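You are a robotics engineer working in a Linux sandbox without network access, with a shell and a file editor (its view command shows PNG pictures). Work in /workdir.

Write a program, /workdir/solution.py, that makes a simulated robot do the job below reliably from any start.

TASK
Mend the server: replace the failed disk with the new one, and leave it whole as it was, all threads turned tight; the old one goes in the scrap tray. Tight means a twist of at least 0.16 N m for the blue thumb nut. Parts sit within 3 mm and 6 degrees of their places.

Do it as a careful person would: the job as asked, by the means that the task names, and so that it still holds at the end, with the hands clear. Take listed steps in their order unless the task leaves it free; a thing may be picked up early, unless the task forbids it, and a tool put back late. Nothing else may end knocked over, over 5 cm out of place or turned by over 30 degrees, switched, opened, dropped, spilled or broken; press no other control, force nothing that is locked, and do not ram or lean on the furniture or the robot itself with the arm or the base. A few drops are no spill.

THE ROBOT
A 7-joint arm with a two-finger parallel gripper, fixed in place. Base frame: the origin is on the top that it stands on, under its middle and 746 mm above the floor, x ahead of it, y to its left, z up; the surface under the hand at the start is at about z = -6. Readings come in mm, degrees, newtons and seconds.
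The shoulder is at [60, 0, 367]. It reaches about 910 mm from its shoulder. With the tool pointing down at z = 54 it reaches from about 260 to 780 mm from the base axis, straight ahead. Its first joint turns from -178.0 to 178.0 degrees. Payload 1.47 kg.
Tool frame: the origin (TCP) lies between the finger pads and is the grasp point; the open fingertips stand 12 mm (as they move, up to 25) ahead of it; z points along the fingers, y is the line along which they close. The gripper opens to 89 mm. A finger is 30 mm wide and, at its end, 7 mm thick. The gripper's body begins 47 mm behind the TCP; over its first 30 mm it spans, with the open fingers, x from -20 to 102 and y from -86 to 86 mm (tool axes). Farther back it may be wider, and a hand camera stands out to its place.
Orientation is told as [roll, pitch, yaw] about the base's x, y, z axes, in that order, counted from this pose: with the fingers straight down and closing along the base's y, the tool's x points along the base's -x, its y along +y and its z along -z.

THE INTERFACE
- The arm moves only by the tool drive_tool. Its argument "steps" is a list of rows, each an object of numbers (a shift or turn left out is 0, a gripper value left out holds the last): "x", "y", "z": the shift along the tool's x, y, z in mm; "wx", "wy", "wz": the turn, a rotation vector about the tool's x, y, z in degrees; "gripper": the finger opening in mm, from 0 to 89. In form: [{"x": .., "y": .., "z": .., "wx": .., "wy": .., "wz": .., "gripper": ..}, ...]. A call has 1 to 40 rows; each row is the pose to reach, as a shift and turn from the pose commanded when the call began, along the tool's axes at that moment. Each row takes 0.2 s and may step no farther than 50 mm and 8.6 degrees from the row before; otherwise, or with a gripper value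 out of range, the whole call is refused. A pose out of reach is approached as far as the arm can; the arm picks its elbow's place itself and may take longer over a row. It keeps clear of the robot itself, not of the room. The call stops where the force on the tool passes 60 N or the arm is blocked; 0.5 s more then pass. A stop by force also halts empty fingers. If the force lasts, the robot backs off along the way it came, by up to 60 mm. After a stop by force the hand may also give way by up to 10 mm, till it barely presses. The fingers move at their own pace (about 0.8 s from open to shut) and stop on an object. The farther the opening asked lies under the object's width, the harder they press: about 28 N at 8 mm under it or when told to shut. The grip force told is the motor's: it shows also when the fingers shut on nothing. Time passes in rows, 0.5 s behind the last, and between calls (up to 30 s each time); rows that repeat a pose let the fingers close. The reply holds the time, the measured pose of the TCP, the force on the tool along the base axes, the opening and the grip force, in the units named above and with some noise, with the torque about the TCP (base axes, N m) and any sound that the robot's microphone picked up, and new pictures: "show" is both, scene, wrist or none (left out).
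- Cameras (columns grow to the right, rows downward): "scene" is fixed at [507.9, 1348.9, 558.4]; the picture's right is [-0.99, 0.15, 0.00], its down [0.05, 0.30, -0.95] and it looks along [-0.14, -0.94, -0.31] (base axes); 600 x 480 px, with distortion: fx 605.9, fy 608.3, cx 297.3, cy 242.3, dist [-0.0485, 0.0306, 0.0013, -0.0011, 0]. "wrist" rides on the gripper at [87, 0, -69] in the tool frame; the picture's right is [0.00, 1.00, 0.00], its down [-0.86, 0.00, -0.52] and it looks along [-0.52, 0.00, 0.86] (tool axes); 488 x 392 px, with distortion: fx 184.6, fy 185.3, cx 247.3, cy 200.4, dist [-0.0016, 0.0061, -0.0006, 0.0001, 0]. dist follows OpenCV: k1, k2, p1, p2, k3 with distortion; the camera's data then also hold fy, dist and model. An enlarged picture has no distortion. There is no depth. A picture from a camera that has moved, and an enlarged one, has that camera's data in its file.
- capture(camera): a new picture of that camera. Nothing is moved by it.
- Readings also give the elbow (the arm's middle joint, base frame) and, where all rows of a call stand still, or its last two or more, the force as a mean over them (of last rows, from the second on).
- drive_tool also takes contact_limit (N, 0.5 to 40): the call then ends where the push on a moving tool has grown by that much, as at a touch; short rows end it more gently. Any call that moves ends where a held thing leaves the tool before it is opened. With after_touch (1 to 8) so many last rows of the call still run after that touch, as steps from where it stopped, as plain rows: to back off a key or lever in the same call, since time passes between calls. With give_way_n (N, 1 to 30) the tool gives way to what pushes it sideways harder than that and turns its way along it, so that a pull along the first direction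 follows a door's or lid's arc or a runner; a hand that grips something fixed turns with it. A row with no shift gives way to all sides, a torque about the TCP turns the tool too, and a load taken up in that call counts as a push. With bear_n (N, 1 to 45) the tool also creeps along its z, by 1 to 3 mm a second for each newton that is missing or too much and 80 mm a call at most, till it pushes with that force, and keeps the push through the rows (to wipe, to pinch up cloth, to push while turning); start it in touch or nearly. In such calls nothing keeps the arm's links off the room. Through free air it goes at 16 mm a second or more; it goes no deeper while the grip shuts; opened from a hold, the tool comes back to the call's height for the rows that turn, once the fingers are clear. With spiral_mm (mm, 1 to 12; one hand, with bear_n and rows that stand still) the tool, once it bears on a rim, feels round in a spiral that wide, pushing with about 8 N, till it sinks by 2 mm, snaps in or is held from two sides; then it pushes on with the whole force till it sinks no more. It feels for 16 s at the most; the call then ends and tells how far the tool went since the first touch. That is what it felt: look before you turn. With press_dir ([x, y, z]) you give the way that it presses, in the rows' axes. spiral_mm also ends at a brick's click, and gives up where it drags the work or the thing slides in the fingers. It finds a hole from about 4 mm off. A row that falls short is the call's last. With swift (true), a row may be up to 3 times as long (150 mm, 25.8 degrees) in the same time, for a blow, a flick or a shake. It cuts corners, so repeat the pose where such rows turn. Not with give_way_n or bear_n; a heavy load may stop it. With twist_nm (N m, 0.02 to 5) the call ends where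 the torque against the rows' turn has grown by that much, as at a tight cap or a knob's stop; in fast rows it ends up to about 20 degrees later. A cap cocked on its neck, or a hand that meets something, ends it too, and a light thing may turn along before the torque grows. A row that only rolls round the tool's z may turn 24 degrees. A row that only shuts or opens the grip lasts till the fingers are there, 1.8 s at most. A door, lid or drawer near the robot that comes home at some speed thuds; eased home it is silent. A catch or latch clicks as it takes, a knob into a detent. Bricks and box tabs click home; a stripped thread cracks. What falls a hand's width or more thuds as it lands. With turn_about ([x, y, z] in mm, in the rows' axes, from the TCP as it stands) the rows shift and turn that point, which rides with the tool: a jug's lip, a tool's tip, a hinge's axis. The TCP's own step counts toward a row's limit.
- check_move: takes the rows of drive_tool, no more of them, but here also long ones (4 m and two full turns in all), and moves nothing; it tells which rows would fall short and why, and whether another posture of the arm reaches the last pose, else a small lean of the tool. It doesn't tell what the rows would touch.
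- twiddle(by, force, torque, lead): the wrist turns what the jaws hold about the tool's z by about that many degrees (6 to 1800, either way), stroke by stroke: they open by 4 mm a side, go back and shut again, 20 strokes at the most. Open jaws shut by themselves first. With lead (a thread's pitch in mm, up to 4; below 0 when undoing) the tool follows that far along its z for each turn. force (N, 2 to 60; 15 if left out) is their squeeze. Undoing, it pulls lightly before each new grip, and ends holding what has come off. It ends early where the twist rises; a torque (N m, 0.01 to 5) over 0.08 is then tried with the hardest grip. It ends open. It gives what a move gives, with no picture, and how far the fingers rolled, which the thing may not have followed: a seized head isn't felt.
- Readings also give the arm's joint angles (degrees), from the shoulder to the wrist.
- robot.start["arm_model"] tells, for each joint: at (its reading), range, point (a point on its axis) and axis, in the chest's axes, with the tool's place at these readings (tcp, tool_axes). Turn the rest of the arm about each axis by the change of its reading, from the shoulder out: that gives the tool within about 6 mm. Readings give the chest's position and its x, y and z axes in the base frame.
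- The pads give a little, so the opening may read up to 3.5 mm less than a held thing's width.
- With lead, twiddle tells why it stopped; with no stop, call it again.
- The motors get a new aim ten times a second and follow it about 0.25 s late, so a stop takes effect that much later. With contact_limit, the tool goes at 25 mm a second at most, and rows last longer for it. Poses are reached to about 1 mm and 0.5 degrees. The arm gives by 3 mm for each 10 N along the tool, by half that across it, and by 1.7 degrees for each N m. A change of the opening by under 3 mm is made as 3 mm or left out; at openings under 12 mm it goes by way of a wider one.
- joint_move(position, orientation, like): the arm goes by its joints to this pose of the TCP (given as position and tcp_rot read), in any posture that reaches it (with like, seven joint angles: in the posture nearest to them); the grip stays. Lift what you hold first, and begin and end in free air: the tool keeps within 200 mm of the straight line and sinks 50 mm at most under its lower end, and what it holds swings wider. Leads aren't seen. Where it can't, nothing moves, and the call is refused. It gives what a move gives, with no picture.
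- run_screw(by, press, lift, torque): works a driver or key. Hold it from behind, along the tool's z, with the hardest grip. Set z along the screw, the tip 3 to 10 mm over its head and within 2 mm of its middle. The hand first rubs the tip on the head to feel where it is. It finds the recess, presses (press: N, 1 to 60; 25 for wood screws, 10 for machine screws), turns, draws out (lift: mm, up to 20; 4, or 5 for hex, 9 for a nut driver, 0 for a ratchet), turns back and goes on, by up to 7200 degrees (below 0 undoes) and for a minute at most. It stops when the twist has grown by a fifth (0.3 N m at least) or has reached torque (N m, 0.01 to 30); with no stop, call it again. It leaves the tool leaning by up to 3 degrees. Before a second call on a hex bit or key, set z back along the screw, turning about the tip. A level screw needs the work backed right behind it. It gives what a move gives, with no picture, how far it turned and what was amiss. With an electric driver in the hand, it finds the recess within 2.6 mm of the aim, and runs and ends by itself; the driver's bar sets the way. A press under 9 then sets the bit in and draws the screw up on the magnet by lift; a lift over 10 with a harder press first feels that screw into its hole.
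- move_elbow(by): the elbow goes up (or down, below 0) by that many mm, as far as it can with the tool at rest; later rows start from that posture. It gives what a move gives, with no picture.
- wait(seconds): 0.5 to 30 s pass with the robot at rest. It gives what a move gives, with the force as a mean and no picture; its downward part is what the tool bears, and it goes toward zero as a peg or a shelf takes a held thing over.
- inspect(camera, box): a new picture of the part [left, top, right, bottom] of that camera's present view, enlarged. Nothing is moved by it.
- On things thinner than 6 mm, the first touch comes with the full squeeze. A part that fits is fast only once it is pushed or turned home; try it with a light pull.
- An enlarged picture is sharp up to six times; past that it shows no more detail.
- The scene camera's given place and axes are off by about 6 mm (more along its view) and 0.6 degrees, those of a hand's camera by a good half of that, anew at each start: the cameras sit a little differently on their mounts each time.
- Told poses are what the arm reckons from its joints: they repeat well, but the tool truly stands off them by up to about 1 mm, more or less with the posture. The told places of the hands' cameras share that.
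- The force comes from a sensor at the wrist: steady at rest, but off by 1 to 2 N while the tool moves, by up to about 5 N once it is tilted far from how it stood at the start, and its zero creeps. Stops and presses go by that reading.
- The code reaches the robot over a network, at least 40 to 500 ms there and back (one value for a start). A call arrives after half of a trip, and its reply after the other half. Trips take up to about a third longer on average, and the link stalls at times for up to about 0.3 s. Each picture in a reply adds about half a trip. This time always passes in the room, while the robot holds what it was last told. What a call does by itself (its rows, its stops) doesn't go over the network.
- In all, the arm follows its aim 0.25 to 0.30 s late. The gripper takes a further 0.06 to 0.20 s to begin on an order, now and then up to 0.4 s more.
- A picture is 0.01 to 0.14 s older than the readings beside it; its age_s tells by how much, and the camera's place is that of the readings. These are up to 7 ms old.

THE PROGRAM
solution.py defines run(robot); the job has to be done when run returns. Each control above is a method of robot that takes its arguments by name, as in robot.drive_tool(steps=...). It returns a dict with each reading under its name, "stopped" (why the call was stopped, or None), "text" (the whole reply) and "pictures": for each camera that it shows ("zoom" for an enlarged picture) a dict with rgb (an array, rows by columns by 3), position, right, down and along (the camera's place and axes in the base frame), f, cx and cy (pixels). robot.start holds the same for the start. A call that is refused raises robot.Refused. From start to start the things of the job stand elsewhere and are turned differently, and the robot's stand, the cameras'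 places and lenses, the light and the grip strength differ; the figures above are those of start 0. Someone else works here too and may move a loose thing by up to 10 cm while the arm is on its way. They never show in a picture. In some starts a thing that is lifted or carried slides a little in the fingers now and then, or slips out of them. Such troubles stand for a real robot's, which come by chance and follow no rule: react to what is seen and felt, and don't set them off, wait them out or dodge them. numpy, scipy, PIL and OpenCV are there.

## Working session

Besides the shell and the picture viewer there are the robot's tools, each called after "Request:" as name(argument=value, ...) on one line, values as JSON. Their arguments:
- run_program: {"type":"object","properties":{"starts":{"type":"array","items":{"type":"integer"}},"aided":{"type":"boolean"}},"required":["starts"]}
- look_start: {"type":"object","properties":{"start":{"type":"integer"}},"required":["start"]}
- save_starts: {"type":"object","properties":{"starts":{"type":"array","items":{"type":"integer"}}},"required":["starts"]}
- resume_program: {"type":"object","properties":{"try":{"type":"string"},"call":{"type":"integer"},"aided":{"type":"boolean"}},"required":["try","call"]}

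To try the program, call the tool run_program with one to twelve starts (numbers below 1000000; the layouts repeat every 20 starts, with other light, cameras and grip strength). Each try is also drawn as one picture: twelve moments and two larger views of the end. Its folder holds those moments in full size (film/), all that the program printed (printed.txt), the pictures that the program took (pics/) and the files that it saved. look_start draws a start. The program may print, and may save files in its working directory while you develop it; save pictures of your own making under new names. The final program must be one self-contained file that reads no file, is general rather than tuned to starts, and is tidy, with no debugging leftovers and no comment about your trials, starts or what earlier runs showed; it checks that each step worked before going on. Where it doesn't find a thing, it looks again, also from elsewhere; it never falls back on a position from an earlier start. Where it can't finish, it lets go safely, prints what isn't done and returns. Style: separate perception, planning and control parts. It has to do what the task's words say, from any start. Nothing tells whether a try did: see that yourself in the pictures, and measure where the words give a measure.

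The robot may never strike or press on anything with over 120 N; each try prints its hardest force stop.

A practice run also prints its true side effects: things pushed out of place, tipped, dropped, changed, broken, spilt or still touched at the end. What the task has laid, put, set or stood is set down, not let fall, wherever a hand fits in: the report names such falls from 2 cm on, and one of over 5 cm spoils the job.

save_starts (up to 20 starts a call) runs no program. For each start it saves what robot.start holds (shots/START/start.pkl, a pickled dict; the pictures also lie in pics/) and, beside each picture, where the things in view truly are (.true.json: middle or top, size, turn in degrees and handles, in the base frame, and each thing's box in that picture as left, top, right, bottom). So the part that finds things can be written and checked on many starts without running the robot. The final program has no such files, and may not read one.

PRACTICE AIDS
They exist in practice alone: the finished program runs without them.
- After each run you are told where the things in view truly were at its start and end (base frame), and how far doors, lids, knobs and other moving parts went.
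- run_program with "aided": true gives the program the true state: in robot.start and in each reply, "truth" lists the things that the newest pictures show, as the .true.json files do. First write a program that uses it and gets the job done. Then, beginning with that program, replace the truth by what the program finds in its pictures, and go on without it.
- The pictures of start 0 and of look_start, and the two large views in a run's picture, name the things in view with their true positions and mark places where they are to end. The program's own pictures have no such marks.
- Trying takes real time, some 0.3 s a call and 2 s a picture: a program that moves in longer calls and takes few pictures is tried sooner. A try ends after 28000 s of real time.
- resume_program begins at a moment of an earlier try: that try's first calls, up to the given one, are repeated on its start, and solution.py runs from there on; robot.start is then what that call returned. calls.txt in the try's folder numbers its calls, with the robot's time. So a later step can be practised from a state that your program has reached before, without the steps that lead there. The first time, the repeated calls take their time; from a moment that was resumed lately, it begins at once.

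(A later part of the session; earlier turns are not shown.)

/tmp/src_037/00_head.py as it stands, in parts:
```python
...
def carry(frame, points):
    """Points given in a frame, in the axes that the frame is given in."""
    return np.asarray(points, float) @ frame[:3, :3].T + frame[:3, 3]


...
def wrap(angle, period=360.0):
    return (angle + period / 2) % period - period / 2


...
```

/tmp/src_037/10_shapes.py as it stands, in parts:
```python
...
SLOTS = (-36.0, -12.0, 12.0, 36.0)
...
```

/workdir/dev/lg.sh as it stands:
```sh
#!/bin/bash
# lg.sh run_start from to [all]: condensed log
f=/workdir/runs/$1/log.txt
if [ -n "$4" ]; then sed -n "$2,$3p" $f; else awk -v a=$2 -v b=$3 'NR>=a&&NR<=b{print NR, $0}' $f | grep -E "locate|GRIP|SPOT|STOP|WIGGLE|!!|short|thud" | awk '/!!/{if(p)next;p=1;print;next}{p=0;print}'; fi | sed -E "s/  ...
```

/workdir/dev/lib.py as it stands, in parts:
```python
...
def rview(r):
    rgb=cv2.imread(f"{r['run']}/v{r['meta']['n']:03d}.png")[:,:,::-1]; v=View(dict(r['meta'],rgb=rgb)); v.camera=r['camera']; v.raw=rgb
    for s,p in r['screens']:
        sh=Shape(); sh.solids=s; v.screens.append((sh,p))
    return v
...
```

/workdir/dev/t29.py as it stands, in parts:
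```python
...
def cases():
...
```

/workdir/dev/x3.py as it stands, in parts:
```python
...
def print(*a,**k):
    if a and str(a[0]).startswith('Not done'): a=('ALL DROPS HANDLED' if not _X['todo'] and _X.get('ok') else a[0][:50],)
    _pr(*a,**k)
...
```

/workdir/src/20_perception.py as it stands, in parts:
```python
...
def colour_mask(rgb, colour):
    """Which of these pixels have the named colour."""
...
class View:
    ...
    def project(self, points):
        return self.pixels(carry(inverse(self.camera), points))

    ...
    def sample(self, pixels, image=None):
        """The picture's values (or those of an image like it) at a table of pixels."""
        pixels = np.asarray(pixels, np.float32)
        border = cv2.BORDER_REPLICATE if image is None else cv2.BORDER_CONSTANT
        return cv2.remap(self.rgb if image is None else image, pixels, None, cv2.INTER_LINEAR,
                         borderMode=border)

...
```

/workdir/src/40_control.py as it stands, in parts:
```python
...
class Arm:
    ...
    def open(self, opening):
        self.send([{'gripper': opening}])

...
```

View /workdir/pics/a.png

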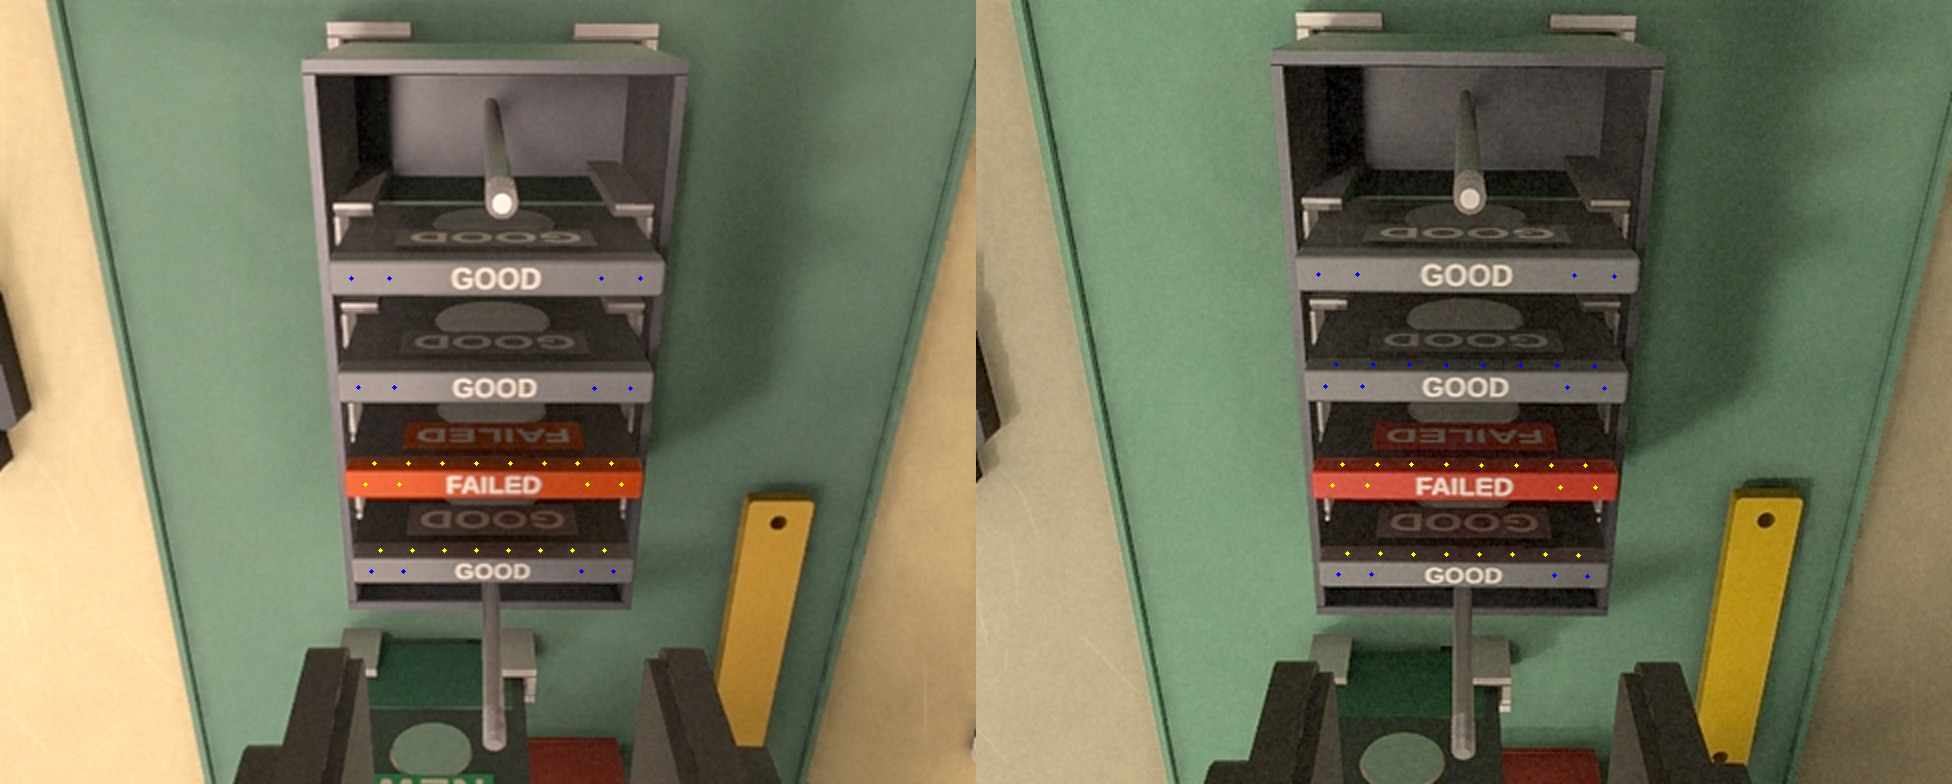

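```bash
cd /workdir; cat > dev/t30.py <<'E'
__name__='x'
exec(open('/workdir/dev/t29.py').read())
R=[];G=[]
for run,r in cases():
    v=rview(r); srv=r['pose']
    tops=[[(x,y,122) for y in (-30,-26,-22,-18,18,22,26,30)] for x in SLOTS]
    rgb=v.sample(v.project(carry(srv,tops)))
    sh=colour_mask(rgb,'red').mean(1)
    m=np.median(rgb,axis=1); red=np.log(m[:,0]/m[:,1:].mean(1)); k=red.argmax()
    hsv=cv2.cvtColor((m/255).astype('f4')[None],cv2.COLOR_RGB2HSV)[0]
    R.append([sh[k],red[k],red[k]-np.median(red),wrap(hsv[k,0]),hsv[k,1]]); o=np.arange(4)!=k
    G.append([sh[o].max(),red[o].max(),red[o].max()-np.median(red),hsv[o,1].max()])
R=np.array(R);G=np.array(G);print(len(R));print(R.min(0),R.max(0));print(G.min(0),G.max(0))
E
python3 dev/t30.py; cat src/30_planning.py
```

```text
116
[  1.     0.92   0.89 -11.25   0.62] [ 1.    1.69  1.61 15.68  0.9 ]
[ 0.   -0.22  0.    0.02] [0.   0.18 0.01 0.25]
# ======================================================================================
# Planning: poses of things in, poses of the tool out
# ======================================================================================

DOWNWARD = pose(rx=180)                      # turns an upright frame into a tool's, and back
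SHOULDER = (60.0, 0.0, 367.0)
WRIST_BEHIND, WRIST_ASIDE = 247, 76          # from the TCP to the middle of the wrist
ARM_LENGTH = 630                             # from the shoulder to the wrist, with the elbow still bent
STAND_OFF = 50                               # how far from a grip the hand's approach begins
WRIST_EASY, WRIST_LIMIT = 130, 165           # how far the camera turns from facing away from the base
NO_SHIFT = np.zeros((1, 3))

# Points of the bench along the mat's near side, in the mat's frame, whose y leads away from the robot.
APRON = np.array([(x, y, -MAT_HEIGHT) for x in range(-320, 321, 10) for y in range(-355, -144, 10)], float)

# The tool's pose in a part's frame, the width held and the opening that clears it.  A part is
# worked with in a plain grip; the others serve to free it or to turn it upright.
Grip = namedtuple('Grip', 'tool width opening plain')

# The ways in which a part can rest, with the number of quarter turns that right it.
ATTITUDES = ((pose(), 0), (pose(ry=90), 1), (pose(ry=-90), 1), (pose(rx=180), 2), (pose(rx=90), 2), (pose(rx=-90), 2))


class Thing:
    """Something on the bench, and where it was last seen.  A part of the server also has grips,
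    a seat in the server's frame, the height over it at which it meets its guides, and the
    hardest pull (N) that it may take to get it out."""

    def __init__(self, name, shape, grips=(), seat=None, entry=0.0, pull=10):
        self.name, self.shape, self.grips = name, shape, grips
        self.seat, self.entry, self.pull = seat, entry, pull
        self.place, self.failed_grips, self.pushed_toward = None, [], []
        self.mounted, self.lost = seat is not None, False

    def middle(self):
        return carry(self.place, self.shape.middle())

    def failures(self, grip):
        return sum(grip is other for other in self.failed_grips)


def grips_at(side, tip, width, opening, turns=(0, 180), tilts=range(-60, 61, 15), plain=()):
    """Grips across a frame's y, from the side that its z points to and tilted either way.  The
    fingers reach down to `tip` over the frame.  Untilted, those turned by `plain` are plain."""
    grips = []
    for turn, tilt in product(turns, tilts):
        corner = FINGER_WIDTH / 2 * np.sin(np.radians(tilt))
        tool = side @ pose(rz=turn) @ pose(-corner, 0, tip + abs(corner), ry=tilt) @ pose(z=fingertip(width))
        grips.append(Grip(tool @ DOWNWARD, width, opening, tilt == 0 and turn in plain))
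    return grips


def nut_grips():
    rim = pose(z=8.5, ry=90)
    grips = grips_at(rim, -7, 24.5, 33) + grips_at(rim, 6.3, 11, 26, (90, 270))
    for flip, turn in product((0, 1), range(0, 360, 30)):
        side = pose(z=NUT_HEIGHT * flip, rx=180 * flip) @ pose(rz=turn)
        grips += grips_at(side, 2.5, 24.5, 33, [0], (-30, 0, 30), plain=() if flip else [0])
        for shift, tip, tilt in ((7, 2.5, 0), (-7, 2.5, 0), (3, 2.5, 40), (-3, 2.5, -40), (3.5 * flip - 8, 0.8, -60)):
            grips += grips_at(side @ pose(shift), tip, 24.5, 33, [0], [tilt])
    return grips


def hood_grips():
    grips = grips_at(pose(), 66, 14, 32, plain=(0, 180))
    for side in (-1, 1):
        grips += grips_at(pose(y=side * 42, rx=180), -24, 2, 22) + grips_at(pose(z=32, rx=side * 90), 20, 64, 76)
    return grips


def fan_grips():
    grips = grips_at(pose(), 2, 48, 60, plain=(0, 180)) + grips_at(pose(z=14, rx=180), 2, 48, 60)
    for side in (-1, 1):
        grips += grips_at(pose(side * 61), 2, 24, 34) + grips_at(pose(side * 61, z=14, rx=180), 2, 24, 34)
        grips += grips_at(pose(z=7, rx=side * 90), 0, 14, 28)
    return grips


def bar_grips():
    grips = grips_at(pose(), 1.8, 24, 36, plain=(0, 180)) + grips_at(pose(z=10, rx=180), 1.2, 24, 36)
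    for side in (-1, 1):
        grips += grips_at(pose(side * 55), 1.8, 24, 34) + grips_at(pose(side * 55, z=10, rx=180), 1.2, 24, 34)
        grips += grips_at(pose(z=5, rx=side * 90), -10, 10, 24)
    return grips


def disk_grips(plain=(0, 180)):
    grips = grips_at(pose(), 89, 70, 80, plain=plain)
    for side in (-1, 1):
        grips += grips_at(pose(y=side * 22, rz=90), 88, 7, 22)
        for z in (30, 60, 90):
            grips += grips_at(pose(z=z, ry=side * 90), -2.7, 70, 79)
    return grips


def polar(point):
    """A point's distance and direction from the arm's first axis, and its height."""
    way = np.subtract(point, SHOULDER)
    return np.array([np.hypot(*way[:2]), bearing(way), point[2]])


def from_polar(distance, direction, z):
    return carry(pose(*SHOULDER[:2], rz=direction), (distance, 0, z))


def azimuth(place):
    """The heading that leads straight away from the base at a place: easiest for the wrist."""
    return polar(place[:3, 3])[1]


def tool_over(place, height, camera):
    """The tool pointing down a thing's z axis, with its camera side toward a heading."""
    return place @ pose(z=height, rz=camera - heading(place)) @ DOWNWARD


def outward(place):
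    """The heading along a thing's x axis that leads away from the base."""
    return azimuth(place) + wrap(heading(place) - azimuth(place), 180)


def lookout(point, height, camera):
    """The tool tilted so that the hand camera looks straight down, near a point."""
    return tool_over(pose(*point), height, camera) @ pose(ry=30)


def stretch(tool, shifts):
    """How far the wrist is from the shoulder, for each shift of a tool pose."""
    x, y, z = carry(inverse(tool), SHOULDER - shifts).T
    return np.hypot(np.hypot(x, y) - WRIST_ASIDE, z + WRIST_BEHIND)


def leeway(tool, shifts=NO_SHIFT):
    """How far the wrist is from being too near, too far or turned too much, for each shift of a tool pose."""
    wrist = (carry(tool, (0, 0, -WRIST_BEHIND)) + shifts - SHOULDER).T
    swing = abs(wrap(heading(tool) - bearing((tool[:3, 3] + shifts - SHOULDER).T)))
    return np.min([np.hypot(*wrist[:2]) - 250, ARM_LENGTH - stretch(tool, shifts), 3 * (WRIST_EASY - swing)], axis=0)


def drawn_in(tool):
    """A tool pose, moved toward the base as far as the arm's length demands."""
    shifts = carry(pose(rz=azimuth(tool)), np.outer(range(0, 200, 4), (-1, 0, 0)))
    return pose(*shifts[np.argmax(stretch(tool, shifts) < ARM_LENGTH + 5)]) @ tool


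def within_reach(point, mat, nearest, farthest):
    """A point, moved as far as needed to lie in a ring round the base and not behind the mat."""
    for _ in range(4):
        distance, direction, z = polar(carry(mat, carry(inverse(mat), point).clip((-330, -500, -99), (330, 130, 999))))
        point = from_polar(np.clip(distance, nearest, farthest), direction, z)
    return point


def stations(point, z, mat):
    """Tool poses at a height from which the hand camera sees a point from three sides."""
    for x, y in ((70, 70), (-150, 50), (-20, -150)):
        at = pose(*within_reach(carry(pose(*point[:2], z, rz=polar(point)[1]), (x, y, 0)), mat, 330, 610))
        ahead, _, up = carry(inverse(at @ pose(rz=azimuth(at))), point)
        yield tool_over(at, 0, azimuth(at)) @ pose(ry=20 + np.degrees(np.arctan2(ahead - 70, 80 - up)))


def at_rest(shape, attitude):
    """The pose of a shape that rests in an attitude, around the origin."""
    low, high = extent(*shape.bounds(), attitude)
    return pose(*-(low + high)[:2] / 2, -low[2]) @ attitude


def scatter(shape, last, point, radius, level, tumbles):
    """A great many poses near a point that a shape may have come to from its last one: at rest on
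    the level, and if it tumbles, also propped up in any way."""
    random, count = np.random.default_rng(0), 10000 + 150 * radius
    flat = pose(*point[:2], level) @ poses(random.uniform(-1, 1, (count, 6)) * (radius, radius, 0, 0, 0, 180))
    if not tumbles:
        return flat
    groups = [flat @ at_rest(shape, attitude) for attitude, _ in ATTITUDES]
    for spread in (8, 30, 50, 120):
        shifts = random.uniform(point - radius, point + radius, (count, 3))
        shifts[:, 2] = random.uniform(*np.maximum(point[2] + (-radius, min(radius, 60)), level), count)
        turns = random.normal(0, (spread, spread, spread / 2), (count, 3))
        groups.append(poses(np.c_[shifts, turns]) @ pose(*-carry(last, shape.middle())) @ last)
    return np.concatenate(groups)


def stroke_ends(stud, server):
    """The widest two camera headings between which the wrist can roll over a stud, such that
    the fingers open clear of the hood's handle at both."""
    away = bearing(stud[:2, 3])
    free = [camera for camera in away + np.arange(-WRIST_EASY, WRIST_EASY + 1)
            if abs(wrap(camera - heading(server), 180)) < 52]
    return free[0], free[-1]


def lying_disk(middle):
    """The four ways in which a disk can lie flat along a frame's x axis, around its origin."""
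    return [middle @ pose(rz=way) @ pose(-DISK_HEIGHT / 2, 0, 4, ry=90) @ pose(rz=face)
            for way, face in product((0, 180), repeat=2)]


def extent(low, high, frame):
    """The upright box around a box that is given in a frame."""
    corners = carry(frame, list(product(*zip(low, high))))
    return corners.min(0), corners.max(0)


def backdrop(mat):
    """Shape and pose of the space behind the mat, where the leaflet leans back toward the wall."""
    return block_shape((0, 100, 660, 200, 0, 400)), mat @ pose(y=170, rx=-32)


def boxes_of(bodies):
    """Middles, and half edges as columns, of the solids of (shape, pose) pairs."""
    solids = [(place, low, high) for shape, place in bodies for low, high, _ in shape.solids]
    return (np.array([carry(place, (low + high) / 2) for place, low, high in solids]),
            np.array([place[:3, :3] * (high - low) / 2 for place, low, high in solids]))


def undersides(bodies):
    """How far down each solid of the bodies reaches."""
    middles, halves = boxes_of(bodies)
    return middles[:, 2] - abs(halves[:, 2]).sum(1)


def clearance(bodies, obstacles, shifts=NO_SHIFT):
    """The least gap between bodies and obstacles, both (shape, pose) pairs, for each shift of the
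    bodies.  Two boxes are as far apart as along the axis that separates them best."""
    middles, halves = boxes_of(bodies)
    own = unit(halves.transpose(0, 2, 1))
    room = np.full(len(shifts), 99.0)
    for middle, half in zip(*boxes_of(obstacles)):
        other = np.broadcast_to(unit(half.T), own.shape)
        axes = np.hstack([own, other, unit(np.cross(own[:, :, None], other[:, None]).reshape(-1, 9, 3) + 1e-9)])
        apart = abs(axes @ (shifts.T + (middles - middle)[..., None]))
        gaps = apart - (abs(axes @ halves) + abs(axes @ half)).sum(2, keepdims=True)
        room = np.minimum(room, gaps.max(1).min(0))
    return room


def approach(grip, place):
    """The hand in a grip on a part at a place, and on its way there, as (shape, pose) pairs."""
    return [(hand_shape(grip.opening), place @ grip.tool @ pose(z=-back)) for back in (0, STAND_OFF)]


def clears_bench(grip, place, level):
    """Whether the hand comes from above and stays over a level; the fingertips may just touch."""
    heights = undersides(approach(grip, place)[:1]) - level
    return lean(place @ grip.tool @ DOWNWARD) < 72 and heights.min() > -4 and np.delete(heights, (0, 2)).min() > 8


def best_attitude(part, grip):
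    """The most nearly upright pose that a grip can set a part down in, and the turns still left."""
    for attitude, turns_left in ATTITUDES:
        place = at_rest(part.shape, attitude)
        if clears_bench(grip, place, 0):
            return place, turns_left
    return None, None


def grip_choices(part, place, level, away, obstacles=()):
    """The grips that there is room for on a part at a place, those first that get it on best.
    `away` is the camera heading that is easiest for the wrist."""
    ranked = []
    for grip in part.grips:
        tool, hands = place @ grip.tool, approach(grip, place)
        swing = abs(wrap(heading(tool) - away))
        if swing > WRIST_LIMIT or not clears_bench(grip, place, level):
            continue
        rest, turns_left = best_attitude(part, grip)
        room = clearance(hands, obstacles)[0]
        fits = not part.shape.period or clearance(hands[:1], [(part.shape, place)])[0] > 0.5
        if rest is not None and room > 1.5 and fits:
            tilt = max(lean(tool @ DOWNWARD), lean(rest @ grip.tool @ DOWNWARD))
            lever = np.linalg.norm(carry(grip.tool, (0, 0, fingertip(grip.width))) - part.shape.middle())
            effort = 1000 * turns_left + 300 * (not grip.plain) + 150 * (grip.width < 12) + 1500 * (swing > WRIST_EASY)
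            ranked.append((effort + tilt + lever + swing / 4 - 8 * min(room, 10), grip))
    return [grip for _, grip in sorted(ranked, key=lambda entry: entry[0])]


def parking_poses(part, grip, away):
    """The ways to set a held part down at the origin, each with the grip that takes it up again;
    those first that get it on best and are easiest for the wrist."""
    options = []
    for turn in range(0, 360, 45):
        place = pose(rz=away + turn) @ best_attitude(part, grip)[0]
        for later in grip_choices(part, place, 0, away)[:1]:
            swings = [wrap(heading(place @ each.tool) - away) for each in (grip, later)]
            if max(np.abs(swings)) < 100:
                effort = 1000 * best_attitude(part, later)[1] + 300 * (not later.plain) + np.hypot(*swings)
                options.append((effort, place, later))
    return [option[1:] for option in sorted(options, key=lambda option: option[0])]


def parking_place(part, grip, away, mat, obstacles):
    """A place near the server, on the mat or else beside it, where a held part can be set down and
    taken up again clear of the obstacles."""
    areas = mat_shape().bounds(), (APRON.min(0), APRON.max(0))
    for (place, later), (low, high) in product(parking_poses(part, grip, away), areas):
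        hands = approach(grip, place) + approach(later, place)
        bodies = hands + [(part.shape.hull(), place)]
        corners = np.array([extent(*solid[:2], pose(rz=-heading(mat)) @ where)
                            for shape, where in bodies for solid in shape.solids])
        footprint = corners[corners[:, 0, 2] < 10].reshape(-1, 3)
        grid = np.array(list(product(np.arange(low[0], high[0], 8), np.arange(low[1], high[1], 8), high[2:])))
        inside = np.minimum(high - grid - footprint.max(0), grid + footprint.min(0) - low)[:, :2].min(1)
        spots = carry(mat, grid)
        limits = [leeway(tool, spots) for _, tool in hands]
        room = np.min(limits + [clearance(bodies, obstacles, spots), inside + 10], axis=0)
        best = np.argmax(30 * np.minimum(room, 22) - np.linalg.norm(grid, axis=1))
        if room[best] >= 16:
            return pose(*spots[best]) @ place
    raise Trouble(f'there is no room to set the {part.name} down')


def fingers_behind(part, level, way, obstacles):
    """Tool poses with the shut fingers behind a part, from which they can follow it along some
    shifts; upright ones first."""
    frame, tools = pose(*part.middle()[:2], level, rz=bearing(way[-1])), []
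    low, high = extent(*part.shape.bounds(), inverse(frame) @ part.place)
    for aside in (0, -0.5, 0.5, -0.9, 0.9):
        turns = (90, 270) if aside else (90, 270, 0, 180)
        for grip in grips_at(pose(low[0] - 19, aside * high[1]), 4.5, 0, 0, turns, range(-40, 41, 10)):
            hands = approach(grip, frame)
            if leeway(frame @ grip.tool, way).min() > 0 and clears_bench(grip, frame, level) \
                    and min(*clearance(hands, obstacles, way), *clearance(hands, [(part.shape, part.place)])) > 3:
                tools.append(frame @ grip.tool)
    return sorted(tools, key=lambda tool: round(lean(tool @ DOWNWARD)))


def pushes(part, level, mat, obstacles):
    """Ways to push a part to where it is easy to grip: the tool's first pose, and its shift.  Short
    ones come first, those in a direction already tried or over the mat's rim last."""
    ranked = []
    for direction, length in product(heading(mat) + np.arange(0, 360, 90), range(10, 171, 20)):
        ahead = pose(rz=direction)[:3, 0]
        goal, way = pose(*length * ahead) @ part.place, np.linspace(0, (length + 20) * ahead, 9)
        room = clearance([(part.shape.hull(), part.place)], obstacles, way)
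        if room.min() < min(room[0], 3) - 4:
            continue
        tools = [goal @ grip.tool for grip in grip_choices(part, goal, level, azimuth(goal), obstacles)]
        tilts = [lean(tool @ DOWNWARD) for tool in tools if leeway(tool)[0] > 10]
        if tilts:
            outside = np.abs(extent(*part.shape.bounds(), inverse(mat) @ goal)) > mat_shape().bounds()[1] - 4
            tried = part.pushed_toward.count(round(bearing(ahead)))
            ranked.append((length + 3 * min(tilts) + 200 * outside[:, :2].any() + 40 * tried, way))
    for _, way in sorted(ranked, key=lambda entry: entry[0]):
        for tool in fingers_behind(part, level, way, obstacles)[:2]:
            yield tool, way[-1]


def tipping_path(tray, hold, side, last_tilt):
    """Tool poses that stand the held disk's foot on the tray's floor and then lay it back, so
    that it swivels between the pads.  `hold` is its pose in the tool's frame; the hand ends at
    the tray's end toward the camera (side 1) or at the other (-1)."""
    along = upright(tray) @ pose(rz=90)
    frame = along @ pose(rz=outward(along) - heading(along))
    swivel = np.array([0, 0, 9.0])
    foot = hold[:3, 3] - swivel
    length, askew = np.hypot(foot[0], foot[2]), np.degrees(np.arctan2(foot[0], foot[2]))
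    angles = np.arange(28, 76.1, 1.5)
    path = []
    for angle, tilt in zip(angles, np.linspace(angles[0] + side * askew, last_tilt, len(angles))):
        sine, cosine = np.sin(np.radians(angle)), np.cos(np.radians(angle))
        at = (side * (length * sine - DISK_HEIGHT / 2), 0, 4 + 3.5 * sine + length * cosine)
        path.append(frame @ pose(*at, ry=side * tilt) @ DOWNWARD @ pose(*-swivel))
    return path


def glide(start, end, spin, step, sweeping):
    """Poses from one tool pose to another, turning by `spin` about the vertical on the way.  They
    lie evenly on the straight line, or else sweep round the base, with a soft start and end."""
    first, last = (polar(tool[:3, 3]) if sweeping else tool[:3, 3] for tool in (start, end))
    length = np.linalg.norm((last - first) * (1, np.radians(max(first[0], last[0])) if sweeping else 1, 1))
    tilt = offset(start, pose(rz=-spin) @ end)[3:]
    count = max(length / step, (abs(spin) + np.linalg.norm(tilt)) / max(8, step / 6), 1e-6)
    count = int(np.ceil(count + (1.5 if sweeping and count > 0.2 else 0)))
    pace = np.minimum(np.arange(1, count + 1), np.arange(count, 0, -1)).clip(None, 2.5 if sweeping else 1)
    path = []
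    for share in np.cumsum(pace) / pace.sum():
        between, point = pose(rz=share * spin) @ start @ pose(0, 0, 0, *share * tilt), first + share * (last - first)
        between[:3, 3] = from_polar(*point) if sweeping else point
        path.append(between)
    return path
```

```bash
cd /workdir; cat src/40_control.py; dev/lg.sh 040_start80 765 800 all
```

```text
# ======================================================================================
# Control: the arm, the cameras and the job
# ======================================================================================

class Arm:
    """Moves of the tool, each checked against the readings."""

    def __init__(self, robot):
        self.robot = robot
        self.sound = ''                      # what was last heard
        self.note(robot.start)
        self.aim = self.tool                 # the commanded pose, which rows are counted from

    def note(self, reply):
        self.reply = reply
        self.tool = pose(*reply['position'])
        self.tool[:3, :3] = Rotation.from_euler('xyz', reply['tcp_rot'], degrees=True).as_matrix() * (-1, 1, -1)
        self.opening = reply['grip_width']
        self.sound = str(reply.get('heard') or self.sound)

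    def twist(self):
        """The torque against tightening."""
        return -np.dot(self.reply['torque'], self.tool[:3, 2])

    def rows(self, path):
        return [dict(zip(('x', 'y', 'z', 'wx', 'wy', 'wz'), offset(self.aim, tool).tolist())) for tool in path]

    def send(self, rows, **limits):
        """Run rows.  True if they ended at the touch or twist that was asked for."""
        self.note(self.robot.drive_tool(steps=rows, **limits))
        self.aim = self.aim @ pose(*(rows[-1].get(key, 0) for key in ('x', 'y', 'z', 'wx', 'wy', 'wz')))
        stopped, miss = self.reply['stopped'], abs(offset(self.aim, self.tool))
        if stopped:
            self.aim = self.tool
            if 'asked' not in stopped.split(';')[0]:
                raise Trouble(stopped.split(';')[0])
        elif miss[:3].max() > 5 + np.linalg.norm(self.reply['force']) or miss[3:].max() > 5:
            self.aim = self.tool
            raise Trouble('the arm fell short of its aim')
        return bool(stopped)

    def follow(self, path, opening=None, **limits):
        """Go through poses, a row for each."""
        while path:
            turned = np.cumsum([np.linalg.norm(offset(a, b)[3:]) for a, b in zip([self.aim] + path, path[:40])])
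            count = max(1, int((turned < 172).sum()))
            rows = self.rows(path[:count])
            if opening is not None:
                rows[0]['gripper'] = opening
            if self.send(rows, **limits):
                return True
            path = path[count:]
        return False

    def route(self, stops, step, sweeping=True):
        """Poses by way of these stops, along which the wrist never turns through its limit."""
        path, start, wrist = [], self.aim, -self.reply['joint angles'][6]
        wrist += wrap(heading(start) - azimuth(start) - wrist)
        for end in stops:
            swing = wrap(azimuth(end) - azimuth(start))
            spin = wrap(heading(end) - heading(start))
            if abs(spin) > 5:
                spin = wrap(wrist + spin - swing) - wrist + swing
            path += glide(start, end, spin, step, sweeping)
            start, wrist = end, wrist + spin - swing
        return path

    def move(self, *stops, step=40, opening=None):
        self.follow(self.route(stops, step), opening)

    def feel(self, target, limit, step=5):
        """Go straight toward a pose.  True if a touch of this many newtons ended the move."""
        return self.follow(self.route([target], step, sweeping=False), contact_limit=limit)

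    def trim(self, within=0.5):
        """Take out what the tool still misses of its aim."""
        target = self.aim
        for _ in range(3):
            miss = offset(self.tool, target)
            if np.hypot(*miss[:2]) < within and abs(miss[2]) < 2 * within and abs(miss[3:]).max() < within:
                break
            self.follow([self.aim @ pose(*0.7 * miss)])
            self.aim = target

    def wiggle(self, radius, force):
        """Bear down and circle a little, which helps a part over a lip."""
        shares = np.linspace(0, 1, 21)[1:]
        circle = radius * np.sin(np.pi * shares) * np.exp(6j * np.pi * shares)
        rows = [{'x': point.real, 'y': point.imag, 'wz': 0.5 * np.sin(10 * np.pi * share)}
                for point, share in zip(circle, shares)]
        self.note(self.robot.drive_tool(steps=rows, bear_n=force))
        self.aim = self.tool

    def press(self, limit):
        """From a touch, press straight on until something snaps or this force is reached; then ease off."""
        start, idle = self.aim, np.array(self.reply['force'])
        for _ in range(20):
            x, y, z = (self.reply['force'] - idle) @ self.tool[:3, :3]
            if 'snap' in self.sound or -z > limit or offset(start, self.tool)[2] > 5:
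                break
            self.send([{'x': 0.3 * x, 'y': 0.3 * y, 'z': 2.5}])
        self.move(start, step=10)

    def twisted(self, by):
        """Whether the elbow or the forearm has rolled this far to one side, or the elbow is overstretched."""
        joints = self.reply['joint angles']
        return max(abs(joints[2]), abs(joints[4])) > by or joints[3] < 25

    def untwist(self, tool):
        """Go to a pose by the joints, with the elbow over the line from the shoulder to the hand."""
        away = azimuth(tool)
        angles = Rotation.from_matrix(tool[:3, :3] * (-1, 1, -1)).as_euler('xyz', degrees=True)
        like = np.array([away, 0, 0, 110, 0, 70 - lean(tool @ DOWNWARD), wrap(away - heading(tool))])
        self.note(self.robot.joint_move(position=tool[:3, 3].tolist(), orientation=angles.tolist(), like=like.tolist()))
        self.aim = self.tool

    def reaches(self, *stops):
        return 'every row is in reach' in self.robot.check_move(steps=self.rows(self.route(stops, 200)))['text']

    def rest(self, seconds):
        self.note(self.robot.wait(seconds=seconds))

    def open(self, opening):
        self.send([{'gripper': opening}])

    def shut(self, width):
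        """Grip something of this width."""
        self.send([{'gripper': width - 12 if width >= 24 else 0}])
        self.check_width(width)

    def holds(self, width):
        return abs(self.opening - width + 0.5) <= 3.5

    def check_width(self, width):
        if not self.holds(width):
            raise Trouble(f'the fingers are {self.opening:.0f} mm apart, not {width:.0f}')

    @staticmethod
    def roll_rows(angle, step, sink=0.0, depth=0.0):
        """Rows that roll the tool about its z (clockwise from above) while it sinks from a depth."""
        count = int(np.ceil(abs(angle) / step))
        return [{'wz': angle * k / count, 'z': depth + sink * k / count} for k in range(1, count + 1)]


class Cameras:
    """Undistorted pictures, enlarged to what matters."""

    def __init__(self, robot, arm):
        self.robot, self.arm = robot, arm
        self.wide = View(robot.start['pictures']['wrist'])
        self.on_tool = inverse(arm.tool) @ self.wide.told
        self.mount = np.eye(4)

    def enlarge(self, camera, box):
        return self.robot.inspect(camera=camera, box=[int(edge) for edge in box])['pictures']['zoom']

    def scene(self):
        height, width = self.robot.start['pictures']['scene']['rgb'].shape[:2]
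        return View(self.enlarge('scene', (0, 0, width - 1, height - 1)))

    def wrist(self, points=None, screens=()):
        """The hand camera's view of these points, or its whole view."""
        size = np.array(self.wide.rgb.shape[1::-1]) - 1.0
        low, high = 0 * size, size
        if points is not None:
            self.wide.camera = self.arm.tool @ self.on_tool @ self.mount
            pixels = self.wide.project(points).clip(0, size)
            low, high = pixels.min(0), pixels.max(0)
        span = size * max(((high - low) / size).max(), 1 / 6)
        corner = ((low + high - span) / 2).clip(0, size - span)
        view = View(self.enlarge('wrist', np.r_[corner, corner + span]), self.mount, screens)
        view.screens.append((hand_shape(self.arm.opening, whole=False), self.tool_of(view)))
        return view

    def tool_of(self, view):
        return view.told @ inverse(self.on_tool)


 1034 among v125 hood sup 1.00 at [0 0 83 -0 0 ] 0.5s
 1034 among v126 first thumb nut sup 0.96 at [-57 0 151 -0 0] 0.2s
 1034 > run_down first thumb nut
 1034 > reach_for first thumb nut
 1034 > find first thumb nut
 1034 > find server
 1034 among v127 hood sup 0.98 at [-0 -0 84 -0 0 ] 0.5s
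 1034 among v128 first thumb nut sup 0.94 at [-57 0 151 0 0] 0.2s
 1039 send 8 {x: -57, y: -0, z: 15, wz: -51.7} -> [-57 -0 226 51 179] F [0, 1, -1] g 33 j 54 -7 -13 142 -2 44 -62 
 1039 among v129 first thumb nut sup 1.00 at [-57 -0 152 51 0] 0.1s
 1041 send 5 {x: -0, y: 0, z: 24.6} {cl: 6} -> [-57 -0 202 51 179] F [0, 1, -1] g 33 j 54 -4 -13 144 -2 40 -62 
 1042 send 1 {z: -1.0} -> [-57 -0 202 51 179] F [0, 0, -0] g 33 j 54 -4 -13 144 -2 40 -62 
 1043 send 1 {z: -0.7} -> [-57 -1 203 52 179] F [0, 1, -1] g 33 j 54 -4 -13 144 -2 40 -63 
 1044 send 1 {x: 0.4} -> [-56 -0 203 52 179] F [0, 1, -1] g 33 j 54 -4 -13 144 -2 40 -63 
 1044 among v130 first thumb nut sup 1.00 at [-57 -0 152 51 0] 0.1s
 1047 send 9 {z: 24.9} {cl: 5} -> [-56 -1 187 52 179] F [0, 1, -1] g 33 j 54 -1 -13 144 0 38 -64 STOP 8: touch 
 1047 !! reach_for Trouble(the fingers met something on their way to the first thumb nut)
 1047 !! run_down Trouble(the fingers met something on their way to the first thumb nut)
 1047 !! screw_on Trouble(the fingers met something on their way to the first thumb nut)
 1047 > recover
 1050 send 1 {gripper: 41.2} -> [-56 -0 187 52 179] F [-0, 1, 0] g 41 j 54 -2 -13 144 0 38 -64 
 1052 send 6 {z: -30.0} {cl: 10} -> [-56 -1 217 52 179] F [0, 1, -1] g 41 j 54 -6 -13 142 -2 43 -63 
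 1052 > screw_on first thumb nut
 1052 > run_down first thumb nut
 1052 > reach_for first thumb nut
 1052 > find first thumb nut
 1052 > find server
 1055 send 9 {x: 35, y: 43, z: -27, wx: -0, wz: 52.1} -> [-0 -0 244 -0 179] F [0, 1, -1] g 41 j 52 1 -10 130 0 49 -11 
 1055 among v131 hood sup 0.98 at [-0 -0 83 0 0 ] 0.5s
 1055 among v132 first thumb nut sup 0.96 at [-57 0 151 0 0] 0.2s
 1059 send 9 {x: -57, z: 15, wz: -51.8} -> [-58 1 228 51 179] F [0, 1, -1] g 33 j 51 -8 -10 142 -2 45 -62 
 1059 among v133 first thumb nut sup 1.00 at [-57 -0 152 51 0] 0.1s
 1061 send 5 {y: 0, z: 24.7} {cl: 6} -> [-57 0 203 51 179] F [0, 1, -1] g 33 j 51 -4 -10 144 -2 40 -62 
 1062 send 1 {y: 0, z: -0.5} -> [-57 0 203 51 179] F [0, 1, -1] g 33 j 51 -4 -10 144 -2 40 -62 
 1062 among v134 first thumb nut sup 1.00 at [-57 -0 152 51 0] 0.1s
 1065 send 9 {z: 24.7} {cl: 5} -> [-58 -0 178 51 179] F [0, 0, -0] g 33 j 51 0 -10 145 -1 36 -63 
```

```bash
cd /workdir; dev/lg.sh 040_start84 450 720 | cut -c1-170; ls runs/040_start84 | grep -v "^v"; sed -n 778,781p runs/040_start80/log.txt
```

```text
454 686 among v083 fan deck sup 0.97 at [-73 -166 -6 0 0] 0.7s
462 695 held v084 fan deck sup 0.98 at [-74 -166 40 0 0] 0.1s
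464 697 send 7 {x: -0, z: -148.5} -> [-73 -166 156 0 179] F [0, 0, 0] g 36 j -101 -2 37 150 2 31 -7 STOP 5: the held thing left the tool 
465 697 !! lower_into Trouble(stopped in row 5: the held thing left the tool)
475 709 among v085 fan deck sup 0.99 at [-75 -154 -6 1 0] 0.3s
480 711 among v086 fan deck sup 0.99 at [-75 -154 -6 1 0] 0.4s
482 711 GRIP fan deck w48 plain at [0 0 25] z [0 -0 -1] x [1 0 0] [-75 -154 -6 1 0]
485 719 among v087 fan deck sup 0.98 at [-75 -154 -6 1 0] 0.3s
489 724 among v088 fan deck sup 1.00 at [-74 -154 -6 1 0] 0.4s
490 727 send 9 {z: 25.1} {cl: 5} -> [-74 -154 20 1 179] F [-0, 0, 1] g 60 j -80 28 11 146 -36 8 22 STOP 9: touch 
493 733 !! grasp Trouble(the fingers are 52 mm apart, not 48)
505 746 among v089 fan deck sup 0.99 at [-74 -153 -6 -0 0] 0.3s
512 754 among v090 fan deck sup 0.96 at [-75 -153 -6 -0 0] 0.3s
514 754 GRIP fan deck w48 plain at [0 0 25] z [0 -0 -1] x [1 0 0] [-75 -153 -6 -0 0]
516 761 among v091 fan deck sup 0.98 at [-74 -153 -6 -0 0] 0.3s
519 765 among v092 fan deck sup 0.98 at [-74 -153 -6 -0 0] 0.3s
520 768 send 9 {z: 25.1} {cl: 5} -> [-74 -153 20 0 179] F [-0, 0, 1] g 60 j -76 28 8 146 -30 7 20 STOP 9: touch 
523 774 !! grasp Trouble(the fingers are 52 mm apart, not 48)
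531 779 among v093 server sup 0.95 at [-4 -2 -0 0 0 ] 0.4s
538 785 among v094 fan deck sup 0.15 at [-73 -140 -6 -1 0] 0.8s
545 794 anywhere v095 fan deck sup 0.84 at [-72 -119 9 6 175 ] 29.6s
550 828 anywhere v098 fan deck sup 0.93 at [-72 -119 9 6 173] 14.1s
552 828 GRIP fan deck w24 OTHER at [-56 -0 -16] z [-0 0 0.87] x [0.87 0 0 ] [-72 -118 16 6 173]
555 853 among v101 fan deck sup 0.83 at [-71 -118 15 7 174] 0.7s
560 858 among v102 fan deck sup 0.83 at [-71 -118 16 7 175] 0.7s
561 861 send 9 {y: -0, z: 25.0} {cl: 5} -> [-119 -121 45 7 148] F [0, 0, 0] g 33 j -80 32 25 131 -24 54 18 STOP 6: touch 
562 861 !! reach_for Trouble(the fingers met something on their way to the fan deck)
573 872 among v103 fan deck sup 0.92 at [-71 -118 16 6 176 ] 0.4s
577 872 among v104 fan deck sup 0.92 at [-71 -118 16 6 176] 0.3s
579 872 GRIP fan deck w48 OTHER at [-6 -0 -15] z [0.71 0 0.71] x [0.71 -0 -0.71] [-71 -118 16 6 176]
586 889 among v105 fan deck sup 0.92 at [-71 -118 16 6 175] 0.3s
591 895 among v106 fan deck sup 0.96 at [-71 -118 15 6 175] 0.3s
599 903 held v107 fan deck sup 0.90 at [-71 -118 56 7 175] 0.0s
601 903 SPOT fan deck [64 -209 61 45 90]
602 906 send 9 {x: 136, y: 16, z: -138.9} -> [-78 -117 267 6 135] F [0, -0, 2] g 35 j -7 -78 -69 173 -106 51 52 STOP 9: the held thing left the tool thud
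603 906 !! park Trouble(stopped in row 9: the held thing left the tool)
615 919 among v108 fan deck sup 0.93 at [-72 -123 16 6 175] 0.3s
620 921 among v109 fan deck sup 0.93 at [-72 -123 16 6 175] 0.3s
622 921 GRIP fan deck w24 OTHER at [-56 -0 -16] z [-0 0 0.87] x [0.87 0 0 ] [-72 -123 16 6 175]
626 932 among v110 fan deck sup 0.83 at [-71 -123 16 6 174] 0.7s
630 936 among v111 fan deck sup 0.83 at [-71 -123 16 6 174] 0.7s
638 945 held v112 fan deck sup 0.80 at [-71 -123 56 6 174] 2.7s
640 945 SPOT fan deck [51 -190 8 0 179]
646 961 held v113 fan deck sup 0.77 at [52 -190 53 -0 179] 2.7s
648 968 send 11 {x: 7, z: 13.0} {cl: 4} -> [-3 -190 24 -0 150] F [0, 0, 1] g 24 j -56 46 -10 103 5 60 -9 STOP 7: touch 
653 973 among v114 fan deck sup 0.88 at [52 -191 7 -0 179] 0.3s
659 978 among v115 fan deck sup 0.96 at [52 -191 7 -0 179] 0.3s
661 978 GRIP fan deck w48 OTHER at [-6 -0 -15] z [0.71 0 0.71] x [0.71 -0 -0.71] [52 -191 7 -0 179]
668 995 among v116 fan deck sup 0.96 at [52 -190 7 -0 179] 0.3s
672 999 among v117 fan deck sup 0.96 at [52 -190 7 -0 179] 0.3s
680 1008 held v118 fan deck sup 0.89 at [52 -190 55 -0 179] 0.0s
682 1008 SPOT fan deck [64 -209 61 45 90]
684 1015 send 19 {x: 19, y: 8, z: 19, wy: -84, wz: -50.1} -> [68 -197 268 37 151] F [0, 0, 0] g 35 j -34 31 -31 89 -4 85 -42 STOP 16: the held thing left the tool thud
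685 1015 !! park Trouble(stopped in row 16: the held thing left the tool)
693 1019 among v119 server sup 1.00 at [-0 0 -0 0 0 ] 0.3s
696 1019 SPOT fan deck [64 -210 61 45 90]
702 1033 !! check_hold Trouble(the fingers are 36 mm apart, not 48)
717 1050 anywhere v120 fan deck sup 0.85 at [-59 -296 1 -152 3 ] 26.7s
calls.txt
film
film.png
fits.pkl
hunts.pkl
log.txt
pics
printed.txt
solution.py
 1044.7     send 1 {'x': 0.4}  -> [-56.8  -0.2 203.6  52.1 179.9] F [0.0, 1.1, -1.0] Tz -0.02 g 33.2 j 54 -4 -13 144 -2 40 -63  
 1044.7     locate_among v130 first thumb nut sup 1.00 at [-57.4  -0.4 152.2  51.8   0.1] d [ 0.2  -0.17  0.13 -0.   -0.01 -0.  ] 0.1s
 1047.6     send 9 {'z': 24.9} {'contact_limit': 5} -> [-56.1  -1.1 187.2  52.1 179.6] F [0.2, 1.0, -1.0] Tz -0.01 g 33.2 j 54 -1 -13 144 0 38 -64 STOP 8: touch 
 1047.6  !! reach_for Trouble('the fingers met something on their way to the first thumb nut')
```

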